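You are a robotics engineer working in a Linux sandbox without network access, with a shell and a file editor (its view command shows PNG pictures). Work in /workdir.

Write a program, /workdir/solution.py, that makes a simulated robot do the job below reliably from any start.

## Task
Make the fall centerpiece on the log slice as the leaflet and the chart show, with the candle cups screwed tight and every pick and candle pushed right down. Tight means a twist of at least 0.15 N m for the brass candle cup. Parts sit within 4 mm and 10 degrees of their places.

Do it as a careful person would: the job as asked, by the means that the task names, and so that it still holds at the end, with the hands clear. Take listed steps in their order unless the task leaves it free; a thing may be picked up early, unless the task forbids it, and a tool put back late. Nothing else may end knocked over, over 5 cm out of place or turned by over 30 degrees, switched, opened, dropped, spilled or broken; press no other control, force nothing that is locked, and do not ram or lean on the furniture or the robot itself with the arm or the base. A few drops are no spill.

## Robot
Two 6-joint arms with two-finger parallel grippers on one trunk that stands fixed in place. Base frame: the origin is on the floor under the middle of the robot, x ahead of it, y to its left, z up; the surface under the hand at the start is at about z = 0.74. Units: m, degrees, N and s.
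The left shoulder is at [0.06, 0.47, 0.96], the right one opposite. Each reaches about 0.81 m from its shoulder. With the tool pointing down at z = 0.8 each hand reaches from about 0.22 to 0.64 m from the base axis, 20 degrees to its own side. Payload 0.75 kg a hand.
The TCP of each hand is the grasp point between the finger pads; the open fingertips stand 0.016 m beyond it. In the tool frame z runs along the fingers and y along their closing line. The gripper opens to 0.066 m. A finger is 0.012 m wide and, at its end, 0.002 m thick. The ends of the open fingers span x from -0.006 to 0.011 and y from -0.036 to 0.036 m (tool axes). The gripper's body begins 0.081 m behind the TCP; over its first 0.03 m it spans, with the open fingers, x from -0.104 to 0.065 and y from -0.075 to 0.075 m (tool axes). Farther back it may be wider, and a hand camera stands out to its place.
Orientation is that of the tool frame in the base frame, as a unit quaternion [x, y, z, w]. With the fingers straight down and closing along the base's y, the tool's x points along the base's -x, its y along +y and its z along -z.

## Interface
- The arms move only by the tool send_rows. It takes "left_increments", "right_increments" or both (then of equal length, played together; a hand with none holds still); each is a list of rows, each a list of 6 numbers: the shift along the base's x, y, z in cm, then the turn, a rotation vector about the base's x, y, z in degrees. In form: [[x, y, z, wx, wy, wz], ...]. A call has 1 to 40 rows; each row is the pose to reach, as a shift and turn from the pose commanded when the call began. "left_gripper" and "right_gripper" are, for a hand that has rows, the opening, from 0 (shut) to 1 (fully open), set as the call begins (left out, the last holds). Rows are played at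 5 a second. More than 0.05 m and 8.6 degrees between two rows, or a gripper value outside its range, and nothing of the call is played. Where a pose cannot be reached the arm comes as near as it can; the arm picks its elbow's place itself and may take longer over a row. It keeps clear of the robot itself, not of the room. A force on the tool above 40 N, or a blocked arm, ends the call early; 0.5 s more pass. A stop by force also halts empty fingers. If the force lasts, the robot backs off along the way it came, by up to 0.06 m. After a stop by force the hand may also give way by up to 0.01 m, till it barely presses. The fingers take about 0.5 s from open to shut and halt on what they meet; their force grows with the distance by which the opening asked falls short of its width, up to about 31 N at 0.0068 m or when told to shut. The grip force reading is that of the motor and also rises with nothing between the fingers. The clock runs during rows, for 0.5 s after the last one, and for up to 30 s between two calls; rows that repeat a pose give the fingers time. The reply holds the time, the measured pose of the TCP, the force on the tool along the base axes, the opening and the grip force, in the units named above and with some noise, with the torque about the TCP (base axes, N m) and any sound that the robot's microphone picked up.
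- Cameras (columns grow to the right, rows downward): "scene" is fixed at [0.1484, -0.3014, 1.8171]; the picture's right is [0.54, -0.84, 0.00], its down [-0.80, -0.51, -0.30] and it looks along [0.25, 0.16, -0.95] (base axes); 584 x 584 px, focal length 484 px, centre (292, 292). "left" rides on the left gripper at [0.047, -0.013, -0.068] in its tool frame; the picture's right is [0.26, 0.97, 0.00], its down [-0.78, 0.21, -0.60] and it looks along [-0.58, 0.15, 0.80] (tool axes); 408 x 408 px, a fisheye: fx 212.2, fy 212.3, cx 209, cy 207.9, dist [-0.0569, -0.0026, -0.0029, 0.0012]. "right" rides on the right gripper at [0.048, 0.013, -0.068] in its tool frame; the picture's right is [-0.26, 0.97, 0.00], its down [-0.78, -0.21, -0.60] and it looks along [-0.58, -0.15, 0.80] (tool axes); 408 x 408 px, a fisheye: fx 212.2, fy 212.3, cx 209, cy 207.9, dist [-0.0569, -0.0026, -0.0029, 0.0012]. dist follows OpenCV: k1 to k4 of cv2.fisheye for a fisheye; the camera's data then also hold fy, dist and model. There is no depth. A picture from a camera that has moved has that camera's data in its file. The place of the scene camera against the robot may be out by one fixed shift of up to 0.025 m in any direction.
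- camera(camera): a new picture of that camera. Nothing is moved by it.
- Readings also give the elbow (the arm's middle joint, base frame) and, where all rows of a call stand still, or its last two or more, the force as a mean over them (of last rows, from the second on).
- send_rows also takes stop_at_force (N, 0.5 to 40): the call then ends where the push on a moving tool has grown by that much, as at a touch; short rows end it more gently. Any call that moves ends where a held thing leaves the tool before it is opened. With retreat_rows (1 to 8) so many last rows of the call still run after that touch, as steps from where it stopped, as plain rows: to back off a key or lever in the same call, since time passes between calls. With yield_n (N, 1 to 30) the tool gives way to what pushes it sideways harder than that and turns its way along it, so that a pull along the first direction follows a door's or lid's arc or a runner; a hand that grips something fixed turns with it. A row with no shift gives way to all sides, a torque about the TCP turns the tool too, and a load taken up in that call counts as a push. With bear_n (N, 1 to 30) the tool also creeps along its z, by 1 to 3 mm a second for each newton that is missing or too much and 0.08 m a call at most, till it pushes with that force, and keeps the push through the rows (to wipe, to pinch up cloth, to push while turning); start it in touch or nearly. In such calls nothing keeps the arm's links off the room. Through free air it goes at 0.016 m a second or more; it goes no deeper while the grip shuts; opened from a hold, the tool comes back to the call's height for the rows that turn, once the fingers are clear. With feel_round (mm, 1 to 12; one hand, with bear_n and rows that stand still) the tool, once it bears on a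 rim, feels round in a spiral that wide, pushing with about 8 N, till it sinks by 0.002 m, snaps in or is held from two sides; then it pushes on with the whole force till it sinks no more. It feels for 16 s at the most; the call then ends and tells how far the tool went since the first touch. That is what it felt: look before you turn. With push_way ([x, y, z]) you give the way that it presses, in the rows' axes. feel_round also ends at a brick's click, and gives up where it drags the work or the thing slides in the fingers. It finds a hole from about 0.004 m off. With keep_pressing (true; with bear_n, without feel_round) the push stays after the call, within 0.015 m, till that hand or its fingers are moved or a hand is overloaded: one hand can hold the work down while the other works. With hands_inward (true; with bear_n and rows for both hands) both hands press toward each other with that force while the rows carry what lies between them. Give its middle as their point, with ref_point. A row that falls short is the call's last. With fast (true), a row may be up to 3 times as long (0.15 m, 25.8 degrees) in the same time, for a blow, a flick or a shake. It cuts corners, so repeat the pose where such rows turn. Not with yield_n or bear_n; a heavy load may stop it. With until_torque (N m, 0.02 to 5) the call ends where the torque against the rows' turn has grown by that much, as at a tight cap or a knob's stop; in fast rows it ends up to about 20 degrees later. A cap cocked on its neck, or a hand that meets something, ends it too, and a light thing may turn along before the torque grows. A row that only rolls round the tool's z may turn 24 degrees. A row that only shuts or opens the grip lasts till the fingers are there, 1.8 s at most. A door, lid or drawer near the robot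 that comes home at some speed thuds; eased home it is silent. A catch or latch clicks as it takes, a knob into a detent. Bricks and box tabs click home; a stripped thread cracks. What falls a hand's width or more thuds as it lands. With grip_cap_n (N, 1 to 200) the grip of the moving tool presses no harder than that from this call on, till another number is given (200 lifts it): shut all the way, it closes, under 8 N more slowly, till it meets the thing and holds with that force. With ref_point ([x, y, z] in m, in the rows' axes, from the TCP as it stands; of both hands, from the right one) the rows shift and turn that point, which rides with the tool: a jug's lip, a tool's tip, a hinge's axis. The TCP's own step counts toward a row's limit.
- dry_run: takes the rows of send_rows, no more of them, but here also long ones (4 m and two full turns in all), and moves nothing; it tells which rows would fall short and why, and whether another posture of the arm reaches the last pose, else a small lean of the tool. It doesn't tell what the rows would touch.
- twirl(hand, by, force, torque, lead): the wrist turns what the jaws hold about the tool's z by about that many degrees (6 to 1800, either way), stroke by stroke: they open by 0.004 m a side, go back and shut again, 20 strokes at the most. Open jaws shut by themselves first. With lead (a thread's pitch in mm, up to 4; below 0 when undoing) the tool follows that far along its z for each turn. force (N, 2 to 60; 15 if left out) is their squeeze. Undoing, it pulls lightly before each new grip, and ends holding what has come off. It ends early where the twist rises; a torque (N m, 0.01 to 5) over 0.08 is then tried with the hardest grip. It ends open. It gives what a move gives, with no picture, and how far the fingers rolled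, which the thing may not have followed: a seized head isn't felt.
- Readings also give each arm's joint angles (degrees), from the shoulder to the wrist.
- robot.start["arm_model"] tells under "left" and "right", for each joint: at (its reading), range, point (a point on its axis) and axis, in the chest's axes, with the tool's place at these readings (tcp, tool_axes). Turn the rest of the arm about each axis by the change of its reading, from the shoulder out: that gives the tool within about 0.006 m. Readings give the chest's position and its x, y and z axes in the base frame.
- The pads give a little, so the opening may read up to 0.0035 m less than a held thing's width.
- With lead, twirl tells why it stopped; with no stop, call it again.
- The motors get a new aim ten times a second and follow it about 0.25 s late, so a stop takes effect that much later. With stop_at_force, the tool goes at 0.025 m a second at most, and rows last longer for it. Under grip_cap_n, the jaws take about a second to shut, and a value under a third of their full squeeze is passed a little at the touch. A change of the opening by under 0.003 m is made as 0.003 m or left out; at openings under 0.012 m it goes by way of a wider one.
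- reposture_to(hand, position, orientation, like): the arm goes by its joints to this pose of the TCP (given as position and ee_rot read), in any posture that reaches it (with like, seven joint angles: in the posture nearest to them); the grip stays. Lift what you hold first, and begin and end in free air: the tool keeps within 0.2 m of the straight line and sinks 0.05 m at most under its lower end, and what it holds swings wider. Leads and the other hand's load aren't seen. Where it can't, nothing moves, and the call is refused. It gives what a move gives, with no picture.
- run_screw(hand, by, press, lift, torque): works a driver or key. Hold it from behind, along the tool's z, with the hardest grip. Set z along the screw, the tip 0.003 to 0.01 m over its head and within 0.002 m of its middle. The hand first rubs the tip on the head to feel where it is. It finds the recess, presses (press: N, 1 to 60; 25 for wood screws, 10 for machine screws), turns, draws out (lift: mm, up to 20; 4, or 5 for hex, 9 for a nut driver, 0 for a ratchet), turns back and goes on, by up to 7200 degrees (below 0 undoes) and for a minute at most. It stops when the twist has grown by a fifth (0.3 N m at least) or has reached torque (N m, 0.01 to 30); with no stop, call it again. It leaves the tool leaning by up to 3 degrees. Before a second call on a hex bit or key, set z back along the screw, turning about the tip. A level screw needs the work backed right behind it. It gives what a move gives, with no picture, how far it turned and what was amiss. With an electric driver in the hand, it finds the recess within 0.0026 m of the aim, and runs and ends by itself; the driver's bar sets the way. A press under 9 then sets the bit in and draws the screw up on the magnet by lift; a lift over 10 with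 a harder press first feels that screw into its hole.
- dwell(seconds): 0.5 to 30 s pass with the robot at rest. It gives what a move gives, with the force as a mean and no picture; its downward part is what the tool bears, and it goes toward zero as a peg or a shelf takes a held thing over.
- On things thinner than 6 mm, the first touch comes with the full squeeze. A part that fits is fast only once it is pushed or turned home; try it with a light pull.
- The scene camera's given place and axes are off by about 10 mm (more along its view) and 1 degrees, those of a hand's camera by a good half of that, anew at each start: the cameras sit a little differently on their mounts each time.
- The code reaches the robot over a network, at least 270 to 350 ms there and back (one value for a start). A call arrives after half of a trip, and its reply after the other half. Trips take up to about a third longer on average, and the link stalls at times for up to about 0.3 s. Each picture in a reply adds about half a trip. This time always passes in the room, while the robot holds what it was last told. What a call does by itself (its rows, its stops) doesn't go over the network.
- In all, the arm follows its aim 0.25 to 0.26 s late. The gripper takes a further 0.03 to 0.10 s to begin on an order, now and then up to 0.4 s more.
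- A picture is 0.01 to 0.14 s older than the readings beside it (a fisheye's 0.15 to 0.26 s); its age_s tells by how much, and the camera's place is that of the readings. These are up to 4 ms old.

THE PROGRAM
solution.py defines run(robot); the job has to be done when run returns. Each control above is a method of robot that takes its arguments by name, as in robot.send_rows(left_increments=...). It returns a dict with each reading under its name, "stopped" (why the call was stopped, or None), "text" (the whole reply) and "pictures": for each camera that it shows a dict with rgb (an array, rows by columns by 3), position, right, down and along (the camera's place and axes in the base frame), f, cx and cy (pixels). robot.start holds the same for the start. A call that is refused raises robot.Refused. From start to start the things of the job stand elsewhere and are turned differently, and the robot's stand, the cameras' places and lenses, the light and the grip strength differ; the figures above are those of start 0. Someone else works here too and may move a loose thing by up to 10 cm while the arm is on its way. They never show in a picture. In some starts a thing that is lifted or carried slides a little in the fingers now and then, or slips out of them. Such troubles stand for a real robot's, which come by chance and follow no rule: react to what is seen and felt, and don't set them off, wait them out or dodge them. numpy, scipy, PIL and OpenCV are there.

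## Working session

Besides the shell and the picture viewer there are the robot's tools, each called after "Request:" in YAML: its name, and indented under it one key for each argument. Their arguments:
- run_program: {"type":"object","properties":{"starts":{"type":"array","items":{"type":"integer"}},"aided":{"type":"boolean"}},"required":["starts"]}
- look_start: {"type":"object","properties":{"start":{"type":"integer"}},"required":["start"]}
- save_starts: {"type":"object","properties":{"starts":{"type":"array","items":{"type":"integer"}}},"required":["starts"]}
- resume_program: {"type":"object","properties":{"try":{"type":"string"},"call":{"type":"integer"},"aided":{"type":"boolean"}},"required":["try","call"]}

Start 0 reads:
time_s: 0.0
left_position: [0.3655, 0.2027, 1.0112]
left_ee_rot: [0.002, 1.0, 0.007, -0.008]
left_force: [0.1, 0.7, 0.1]
left_ft_torque: [0.0, -0.02, 0.01]
left_gripper_width: 0.066
left_grip_force: 0.0
left_joint angles: [41.2, 10.3, 0.0, 86.1, 0.0, 84.9, 40.9]
left_elbow: [0.145, 0.396, 1.244]
right_position: [0.3843, -0.1603, 0.9581]
right_ee_rot: [-0.003, 1.0, -0.008, -0.008]
right_force: [-1.0, 0.4, 0.8]
right_ft_torque: [0.02, -0.02, 0.01]
right_gripper_width: 0.066
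right_grip_force: 0.0
right_joint angles: [43.7, 20.3, 0.0, 81.8, 0.0, 79.2, 43.3]
right_elbow: [0.1761, -0.3599, 1.2209]
chest position: [0.0001, -0.0001, 0.96]
chest axes: [[1.0, -0.0002, 0.0], [0.0002, 1.0, 0.0], [0.0, 0.0, 1.0]]
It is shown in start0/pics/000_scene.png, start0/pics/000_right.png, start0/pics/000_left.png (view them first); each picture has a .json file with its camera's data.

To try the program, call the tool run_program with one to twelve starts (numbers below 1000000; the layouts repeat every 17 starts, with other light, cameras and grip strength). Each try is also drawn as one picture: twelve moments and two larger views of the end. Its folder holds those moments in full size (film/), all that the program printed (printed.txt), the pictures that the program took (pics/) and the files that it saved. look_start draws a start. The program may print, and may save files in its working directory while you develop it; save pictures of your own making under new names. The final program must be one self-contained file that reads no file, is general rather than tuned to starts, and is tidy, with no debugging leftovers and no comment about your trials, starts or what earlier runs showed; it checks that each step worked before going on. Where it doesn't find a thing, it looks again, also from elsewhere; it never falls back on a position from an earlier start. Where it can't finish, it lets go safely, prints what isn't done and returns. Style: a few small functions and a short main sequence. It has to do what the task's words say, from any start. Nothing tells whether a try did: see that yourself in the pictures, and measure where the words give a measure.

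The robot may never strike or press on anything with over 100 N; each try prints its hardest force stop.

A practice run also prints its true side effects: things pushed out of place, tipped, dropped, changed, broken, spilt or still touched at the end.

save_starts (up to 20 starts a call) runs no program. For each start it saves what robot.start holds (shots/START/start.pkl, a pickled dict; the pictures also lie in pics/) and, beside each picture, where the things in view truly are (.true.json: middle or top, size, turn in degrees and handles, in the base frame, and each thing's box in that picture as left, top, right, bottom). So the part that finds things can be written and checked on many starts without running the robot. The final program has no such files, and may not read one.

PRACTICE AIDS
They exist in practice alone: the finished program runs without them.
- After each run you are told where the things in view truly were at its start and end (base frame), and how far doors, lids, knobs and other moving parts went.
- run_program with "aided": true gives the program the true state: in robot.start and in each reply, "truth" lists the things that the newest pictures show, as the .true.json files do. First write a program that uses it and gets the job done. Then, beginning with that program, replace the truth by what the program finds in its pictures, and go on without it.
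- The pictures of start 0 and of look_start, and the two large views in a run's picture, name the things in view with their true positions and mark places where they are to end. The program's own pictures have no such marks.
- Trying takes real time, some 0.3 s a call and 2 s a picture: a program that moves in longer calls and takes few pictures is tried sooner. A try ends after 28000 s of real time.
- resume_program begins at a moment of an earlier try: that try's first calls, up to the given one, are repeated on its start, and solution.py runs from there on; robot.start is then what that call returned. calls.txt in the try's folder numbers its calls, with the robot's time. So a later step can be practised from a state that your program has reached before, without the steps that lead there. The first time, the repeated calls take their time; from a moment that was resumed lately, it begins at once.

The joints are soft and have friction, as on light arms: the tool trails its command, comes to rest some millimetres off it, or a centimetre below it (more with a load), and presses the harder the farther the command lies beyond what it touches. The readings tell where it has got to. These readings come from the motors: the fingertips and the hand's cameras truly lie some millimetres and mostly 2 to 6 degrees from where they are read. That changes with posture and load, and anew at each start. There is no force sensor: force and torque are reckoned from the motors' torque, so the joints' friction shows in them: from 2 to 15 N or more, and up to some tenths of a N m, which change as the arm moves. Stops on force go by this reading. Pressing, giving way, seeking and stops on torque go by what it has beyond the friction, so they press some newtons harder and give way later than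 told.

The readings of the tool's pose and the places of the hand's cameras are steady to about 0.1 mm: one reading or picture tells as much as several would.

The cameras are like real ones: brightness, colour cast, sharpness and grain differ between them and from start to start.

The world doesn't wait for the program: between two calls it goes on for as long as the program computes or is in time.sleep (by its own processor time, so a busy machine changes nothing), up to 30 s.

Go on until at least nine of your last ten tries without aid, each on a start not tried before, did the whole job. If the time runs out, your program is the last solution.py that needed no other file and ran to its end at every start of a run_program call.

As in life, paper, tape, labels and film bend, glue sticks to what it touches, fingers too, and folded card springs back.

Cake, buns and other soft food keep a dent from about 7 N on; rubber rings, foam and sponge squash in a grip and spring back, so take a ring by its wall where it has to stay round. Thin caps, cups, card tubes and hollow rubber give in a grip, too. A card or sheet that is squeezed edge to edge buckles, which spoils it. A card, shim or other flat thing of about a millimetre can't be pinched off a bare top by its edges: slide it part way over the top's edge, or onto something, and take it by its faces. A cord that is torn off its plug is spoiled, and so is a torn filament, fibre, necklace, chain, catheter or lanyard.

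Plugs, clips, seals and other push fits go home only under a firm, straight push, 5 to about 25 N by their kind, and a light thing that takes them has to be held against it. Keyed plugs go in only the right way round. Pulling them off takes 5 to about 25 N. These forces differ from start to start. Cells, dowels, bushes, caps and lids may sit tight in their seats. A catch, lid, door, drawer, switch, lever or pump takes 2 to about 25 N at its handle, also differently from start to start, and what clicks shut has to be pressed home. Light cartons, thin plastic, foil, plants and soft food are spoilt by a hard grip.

```bash
cd /workdir; ls -laR . | head -60; for f in start0/pics/*.json; do echo $f; cat $f; echo; done
```

```text
.:
total 16
drwxr-xr-x  4 agent agent 4096 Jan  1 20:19 .
drwxr-xr-x 22 root  root  4096 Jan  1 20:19 ..
drwxr-xr-x  2 agent agent 4096 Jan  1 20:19 pics
drwxr-xr-x  3 agent agent 4096 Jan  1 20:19 start0

./pics:
total 8
drwxr-xr-x 2 agent agent 4096 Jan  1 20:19 .
drwxr-xr-x 4 agent agent 4096 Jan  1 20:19 ..

./start0:
total 12
drwxr-xr-x 3 agent agent 4096 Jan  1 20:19 .
drwxr-xr-x 4 agent agent 4096 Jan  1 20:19 ..
drwxr-xr-x 2 agent agent 4096 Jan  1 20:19 pics

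./start0/pics:
total 1076
drwxr-xr-x 2 agent agent   4096 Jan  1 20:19 .
drwxr-xr-x 3 agent agent   4096 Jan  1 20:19 ..
-rw-r--r-- 1 agent agent    276 Jan  1  1970 000_left.json
-rw-r--r-- 1 agent agent 222968 Jan  1  1970 000_left.png
-rw-r--r-- 1 agent agent    277 Jan  1  1970 000_right.json
-rw-r--r-- 1 agent agent 286068 Jan  1  1970 000_right.png
-rw-r--r-- 1 agent agent    198 Jan  1  1970 000_scene.json
-rw-r--r-- 1 agent agent 567595 Jan  1  1970 000_scene.png
start0/pics/000_left.json
{"position": [0.3184, 0.1882, 1.0795], "right": [-0.2537, 0.9671, 0.0175], "down": [0.7855, 0.1953, 0.5871], "along": [0.5644, 0.1627, -0.8093], "f": 212.2, "cx": 209.0, "cy": 207.9, "fy": 212.3, "dist": [-0.0569, -0.0026, -0.0029, 0.0012], "model": "fisheye", "age_s": 0.197}
start0/pics/000_right.json
{"position": [0.3376, -0.1468, 1.026], "right": [0.2491, 0.9682, -0.0198], "down": [0.7865, -0.1904, 0.5875], "along": [0.5651, -0.1618, -0.809], "f": 212.2, "cx": 209.0, "cy": 207.9, "fy": 212.3, "dist": [-0.0569, -0.0026, -0.0029, 0.0012], "model": "fisheye", "age_s": 0.201}
start0/pics/000_scene.json
{"position": [0.1484, -0.3014, 1.8171], "right": [0.5394, -0.8421, 0.0], "down": [-0.8033, -0.5146, -0.2998], "along": [0.2524, 0.1617, -0.954], "f": 483.9, "cx": 292.0, "cy": 292.0, "age_s": 0.039}
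```

View /workdir/start0/pics/000_scene.png

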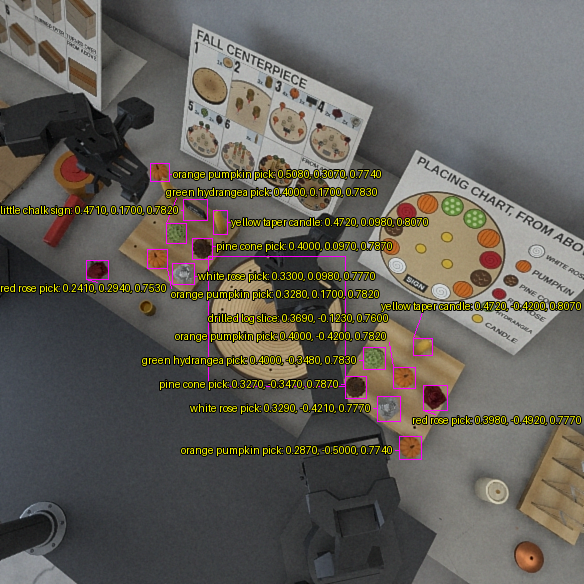

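View /workdir/start0/pics/000_right.png

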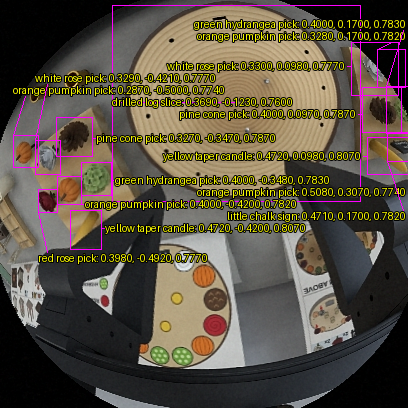

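View /workdir/start0/pics/000_left.png

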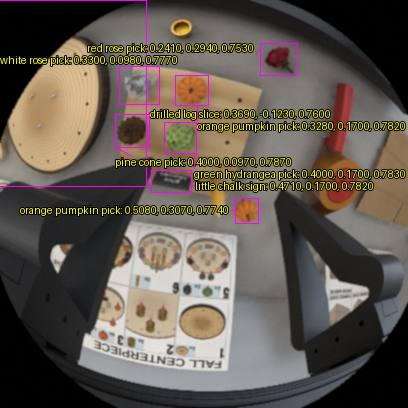

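Request:
save_starts:
  starts: [0,1,2,3,4,5,6,7,8,9,10,11,12,13,14,15,16]

```text
shots/0: start.pkl, pics/000_scene.true.json, pics/000_right.true.json, pics/000_left.true.json
shots/1: start.pkl, pics/000_scene.true.json, pics/000_right.true.json, pics/000_left.true.json
shots/2: start.pkl, pics/000_scene.true.json, pics/000_right.true.json, pics/000_left.true.json
shots/3: start.pkl, pics/000_scene.true.json, pics/000_right.true.json, pics/000_left.true.json
shots/4: start.pkl, pics/000_scene.true.json, pics/000_right.true.json, pics/000_left.true.json
shots/5: start.pkl, pics/000_scene.true.json, pics/000_right.true.json, pics/000_left.true.json
shots/6: start.pkl, pics/000_scene.true.json, pics/000_right.true.json, pics/000_left.true.json
shots/7: start.pkl, pics/000_scene.true.json, pics/000_right.true.json, pics/000_left.true.json
shots/8: start.pkl, pics/000_scene.true.json, pics/000_right.true.json, pics/000_left.true.json
shots/9: start.pkl, pics/000_scene.true.json, pics/000_right.true.json, pics/000_left.true.json
shots/10: start.pkl, pics/000_scene.true.json, pics/000_right.true.json, pics/000_left.true.json
shots/11: start.pkl, pics/000_scene.true.json, pics/000_right.true.json, pics/000_left.true.json
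shots/12: start.pkl, pics/000_scene.true.json, pics/000_right.true.json, pics/000_left.true.json
shots/13: start.pkl, pics/000_scene.true.json, pics/000_right.true.json, pics/000_left.true.json
shots/14: start.pkl, pics/000_scene.true.json, pics/000_right.true.json, pics/000_left.true.json
shots/15: start.pkl, pics/000_scene.true.json, pics/000_right.true.json, pics/000_left.true.json
shots/16: start.pkl, pics/000_scene.true.json, pics/000_right.true.json, pics/000_left.true.json
```

```bash
cd /workdir; ls -R shots | head -40; nproc; free -g; python3 -c "import cv2, scipy, numpy; print(cv2.__version__, scipy.__version__, numpy.__version__)"; python3 --version; pip list 2>/dev/null
```

```text
shots:
0
1
10
11
12
13
14
15
16
2
3
4
5
6
7
8
9

shots/0:
pics
start.pkl

shots/0/pics:
000_left.json
000_left.png
000_left.true.json
000_right.json
000_right.png
000_right.true.json
000_scene.json
000_scene.png
000_scene.true.json

shots/1:
pics
start.pkl

shots/1/pics:
000_left.json
2
               total        used        free      shared  buff/cache   available
Mem:               3           0           3           0           0           3
Swap:              0           0           0
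4.12.0 1.16.1 2.3.5
Python 3.13.15
```

```bash
cd /workdir; cat shots/0/pics/000_scene.true.json; echo; python3 -c "
import pickle
d=pickle.load(open('shots/0/start.pkl','rb'))
for k,v in d.items():
    if k=='pictures':
        for c,p in v.items(): print(c,{a:(b if a!='rgb' else b.shape) for a,b in p.items()})
    else: print(k,':',v)
"
python3 -c "
from PIL import Image
im=Image.open('shots/0/pics/000_scene.png'); im.resize((1752,1752),Image.LANCZOS).save('/tmp/a.png')"
```

```text
{"time_s": 0.0, "things": [{"name": "drilled log slice", "centre": [0.369, -0.123, 0.76], "size": [0.299, 0.299, 0.04], "yaw": -94.0, "tilt": 0, "foot_top_z": [0.74, 0.78], "box": [208, 256, 345, 386]}, {"name": "green hydrangea pick", "centre": [0.4, -0.348, 0.783], "size": [0.045, 0.045, 0.069], "yaw": -90.0, "tilt": 0, "foot_top_z": [0.748, 0.817], "box": [363, 347, 385, 369]}, {"name": "orange pumpkin pick", "centre": [0.4, -0.42, 0.782], "size": [0.043, 0.044, 0.067], "yaw": -43.0, "tilt": 0, "foot_top_z": [0.748, 0.815], "box": [393, 367, 415, 388]}, {"name": "red rose pick", "centre": [0.398, -0.492, 0.777], "size": [0.05, 0.049, 0.058], "yaw": 4.0, "tilt": 3, "foot_top_z": [0.746, 0.808], "box": [423, 385, 447, 410]}, {"name": "pine cone pick", "centre": [0.327, -0.347, 0.787], "size": [0.044, 0.044, 0.078], "yaw": 51.0, "tilt": 3, "foot_top_z": [0.747, 0.827], "box": [345, 376, 366, 398]}, {"name": "orange pumpkin pick", "centre": [0.287, -0.5, 0.774], "size": [0.043, 0.044, 0.067], "yaw": 1.0, "tilt": 0, "foot_top_z": [0.74, 0.807], "box": [399, 436, 421, 459]}, {"name": "white rose pick", "centre": [0.329, -0.421, 0.777], "size": [0.05, 0.049, 0.058], "yaw": 145.0, "tilt": 2, "foot_top_z": [0.747, 0.807], "box": [377, 396, 400, 421]}, {"name": "white rose pick", "centre": [0.33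, 0.098, 0.777], "size": [0.05, 0.049, 0.058], "yaw": -168.0, "tilt": 3, "foot_top_z": [0.746, 0.808], "box": [172, 263, 194, 284]}, {"name": "orange pumpkin pick", "centre": [0.508, 0.307, 0.774], "size": [0.043, 0.044, 0.067], "yaw": 43.0, "tilt": 0, "foot_top_z": [0.74, 0.807], "box": [150, 163, 169, 181]}, {"name": "pine cone pick", "centre": [0.4, 0.097, 0.787], "size": [0.044, 0.044, 0.078], "yaw": -74.0, "tilt": 1, "foot_top_z": [0.747, 0.826], "box": [192, 238, 212, 259]}, {"name": "red rose pick", "centre": [0.241, 0.294, 0.753], "size": [0.05, 0.049, 0.058], "yaw": 104.0, "tilt": 64, "foot_top_z": [0.713, 0.793], "box": [86, 260, 108, 279]}, {"name": "orange pumpkin pick", "centre": [0.328, 0.17, 0.782], "size": [0.043, 0.044, 0.067], "yaw": 20.0, "tilt": 0, "foot_top_z": [0.748, 0.815], "box": [147, 249, 167, 268]}, {"name": "green hydrangea pick", "centre": [0.4, 0.17, 0.783], "size": [0.045, 0.045, 0.069], "yaw": 67.0, "tilt": 0, "foot_top_z": [0.748, 0.817], "box": [166, 223, 186, 243]}, {"name": "little chalk sign", "centre": [0.471, 0.17, 0.782], "size": [0.058, 0.006, 0.067], "yaw": -90.0, "tilt": 2, "foot_top_z": [0.748, 0.815], "box": [183, 199, 207, 220]}, {"name": "yellow taper candle", "centre": [0.472, -0.42, 0.807], "size": [0.021, 0.021, 0.119], "yaw": -90.0, "tilt": 0, "foot_top_z": [0.748, 0.867], "box": [413, 338, 432, 355]}, {"name": "yellow taper candle", "centre": [0.472, 0.098, 0.807], "size": [0.021, 0.021, 0.119], "yaw": -90.0, "tilt": 0, "foot_top_z": [0.748, 0.867], "box": [213, 210, 227, 234]}]}
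stopped : None
text : time_s: 0.0
left_position: [0.3655, 0.2027, 1.0112]
left_ee_rot: [0.002, 1.0, 0.007, -0.008]
left_force: [0.1, 0.7, 0.1]
left_ft_torque: [0.0, -0.02, 0.01]
left_gripper_width: 0.066
left_grip_force: 0.0
left_joint angles: [41.2, 10.3, 0.0, 86.1, 0.0, 84.9, 40.9]
left_elbow: [0.145, 0.396, 1.244]
right_position: [0.3843, -0.1603, 0.9581]
right_ee_rot: [-0.003, 1.0, -0.008, -0.008]
right_force: [-1.0, 0.4, 0.8]
right_ft_torque: [0.02, -0.02, 0.01]
right_gripper_width: 0.066
right_grip_force: 0.0
right_joint angles: [43.7, 20.3, 0.0, 81.8, 0.0, 79.2, 43.3]
right_elbow: [0.1761, -0.3599, 1.2209]
chest position: [0.0001, -0.0001, 0.96]
chest axes: [[1.0, -0.0002, 0.0], [0.0002, 1.0, 0.0], [0.0, 0.0, 1.0]]
time_s : 0.0
left_position : [0.3655, 0.2027, 1.0112]
left_ee_rot : [0.002, 1.0, 0.007, -0.008]
left_force : [0.1, 0.7, 0.1]
left_ft_torque : [0.0, -0.02, 0.01]
left_gripper_width : 0.066
left_grip_force : 0.0
left_joint angles : [41.2, 10.3, 0.0, 86.1, 0.0, 84.9, 40.9]
left_elbow : [0.145, 0.396, 1.244]
right_position : [0.3843, -0.1603, 0.9581]
right_ee_rot : [-0.003, 1.0, -0.008, -0.008]
right_force : [-1.0, 0.4, 0.8]
right_ft_torque : [0.02, -0.02, 0.01]
right_gripper_width : 0.066
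right_grip_force : 0.0
right_joint angles : [43.7, 20.3, 0.0, 81.8, 0.0, 79.2, 43.3]
right_elbow : [0.1761, -0.3599, 1.2209]
chest position : [0.0001, -0.0001, 0.96]
chest axes : [[1.0, -0.0002, 0.0], [0.0002, 1.0, 0.0], [0.0, 0.0, 1.0]]
scene {'position': array([ 0.1484, -0.3014,  1.8171]), 'right': array([ 0.5394, -0.8421,  0.    ]), 'down': array([-0.8033, -0.5146, -0.2998]), 'along': array([ 0.2524,  0.1617, -0.954 ]), 'f': 483.9, 'cx': 292.0, 'cy': 292.0, 'age_s': 0.039, 'rgb': (584, 584, 3)}
right {'position': array([ 0.3376, -0.1468,  1.026 ]), 'right': array([ 0.2491,  0.9682, -0.0198]), 'down': array([ 0.7865, -0.1904,  0.5875]), 'along': array([ 0.5651, -0.1618, -0.809 ]), 'f': 212.2, 'cx': 209.0, 'cy': 207.9, 'fy': 212.3, 'dist': array([-0.0569, -0.0026, -0.0029,  0.0012]), 'model': 'fisheye', 'age_s': 0.201, 'rgb': (408, 408, 3)}
left {'position': array([0.3184, 0.1882, 1.0795]), 'right': array([-0.2537,  0.9671,  0.0175]), 'down': array([0.7855, 0.1953, 0.5871]), 'along': array([ 0.5644,  0.1627, -0.8093]), 'f': 212.2, 'cx': 209.0, 'cy': 207.9, 'fy': 212.3, 'dist': array([-0.0569, -0.0026, -0.0029,  0.0012]), 'model': 'fisheye', 'age_s': 0.197, 'rgb': (408, 408, 3)}
arm_model : {'left': {'at': [41.16, 10.32, 0.0, 86.11, 0.01, 84.86, 40.93], 'range': [[-175.0, 175.0], [-104.0, 70.0], [0.0, 0.0], [2.0, 178.0], [-175.0, 175.0], [-105.0, 126.0], [-175.0, 175.0]], 'point': [[0.06, 0.47, -0.048], [0.06, 0.47, 0.0], [0.06, 0.47, 0.0], [0.1446, 0.3961, 0.2845], [0.2942, 0.2653, 0.2621], [0.369, 0.1999, 0.2509], [0.3672, 0.2014, 0.1462]], 'axis': [[0.0, 0.0, -1.0], [0.6581, 0.7529, 0.0], [0.0, 0.0, 0.0], [0.6581, 0.7529, 0.0], [-0.7482, 0.654, 0.1119], [0.6581, 0.7529, -0.0001], [0.0169, -0.0146, 0.9998]], 'slides': [False, False, False, False, False, False, False],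 'tcp': [0.3657, 0.2028, 0.0512], 'tool_axes': [[-0.9999, 0.003, 0.0162], [0.0033, 0.9999, 0.0146], [-0.0161, 0.0146, -0.9998]]}, 'right': {'at': [43.68, 20.29, 0.0, 81.81, 0.03, 79.22, 43.3], 'range': [[-175.0, 175.0], [-104.0, 70.0], [0.0, 0.0], [2.0, 178.0], [-175.0, 175.0], [-105.0, 126.0], [-175.0, 175.0]], 'point': [[0.06, -0.47, -0.0481], [0.06, -0.47, 0.0], [0.06, -0.47, 0.0], [0.1756, -0.3596, 0.2607], [0.3171, -0.2245, 0.2188], [0.3878, -0.157, 0.1978], [0.386, -0.1586, 0.0931]], 'axis': [[0.0, 0.0, 1.0], [-0.6906, 0.7232, 0.0], [0.0, 0.0, 0.0], [-0.6906, 0.7232, 0.0], [0.7071, 0.6753, -0.2097], [-0.6905, 0.7233, 0.0006], [-0.0171, -0.0155, -0.9997]], 'slides': [False, False, False, False, False, False, False], 'tcp': [0.3844, -0.1601, -0.0019], 'tool_axes': [[-0.9999, -0.0056, 0.0164], [-0.0059, 0.9999, -0.0154], [-0.0163, -0.0155, -0.9997]]}}
```

View /tmp/a.png

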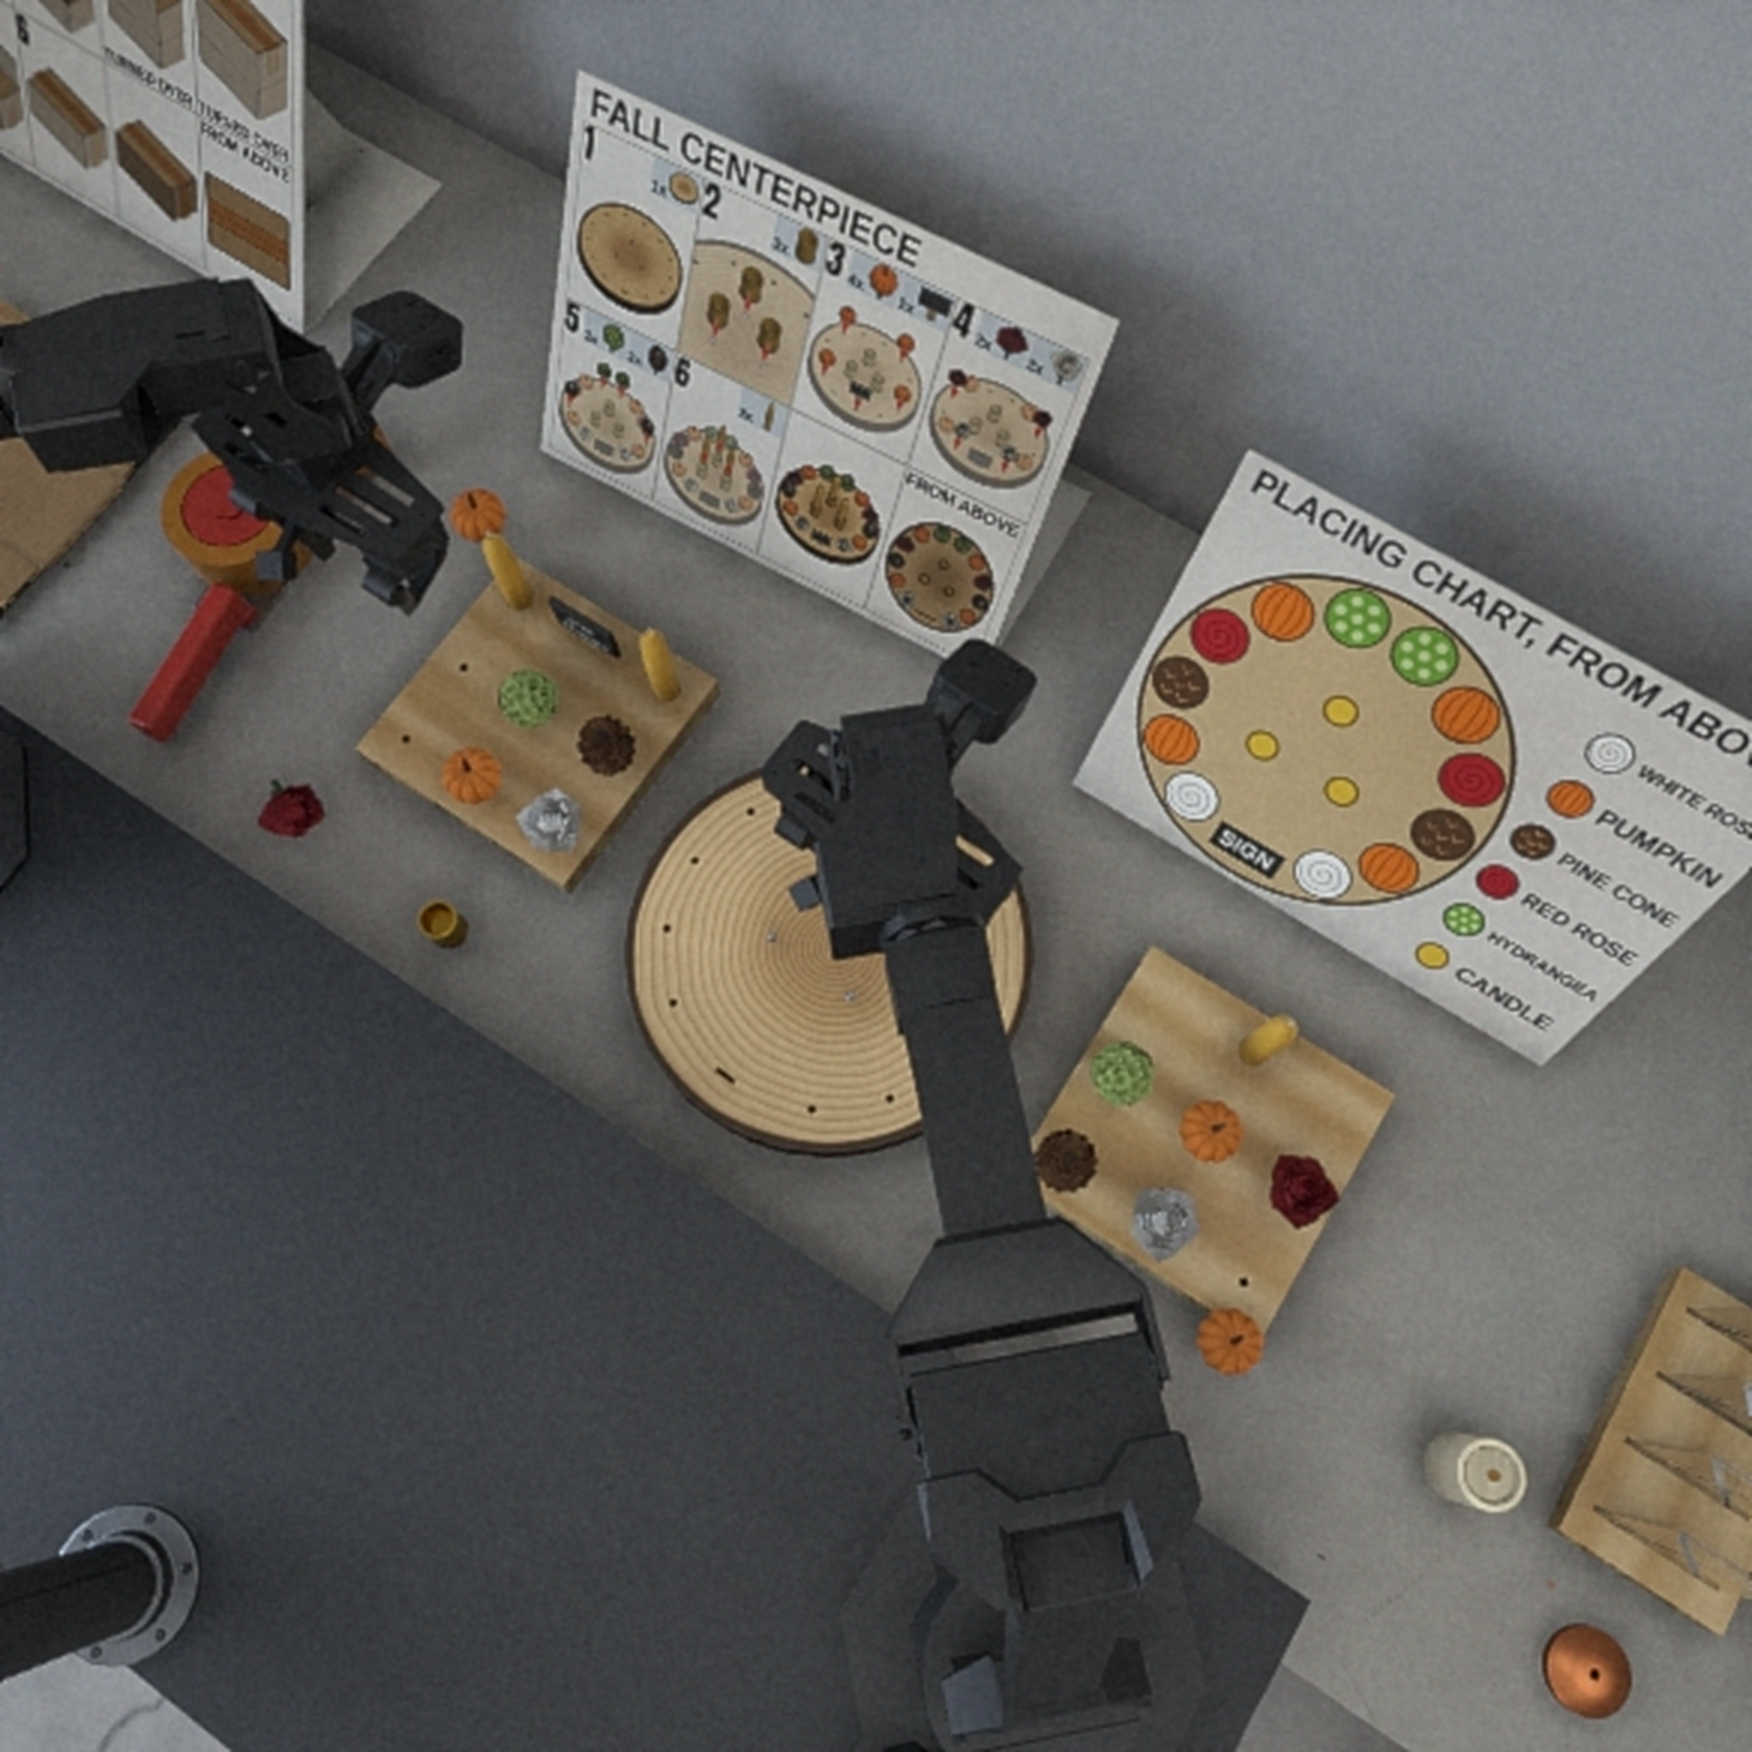

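```bash
cd /workdir; python3 -c "
from PIL import Image, ImageDraw
for g in range(3):
    W=Image.new('RGB',(584*3,584*2))
    for i in range(6):
        s=g*6+i
        if s>16: break
        im=Image.open(f'shots/{s}/pics/000_scene.png').convert('RGB')
        ImageDraw.Draw(im).text((5,5),str(s),fill=(255,255,0))
        W.paste(im,((i%3)*584,(i//3)*584))
    W.save(f'/tmp/g{g}.png')
"
```

```text
(no output)
```

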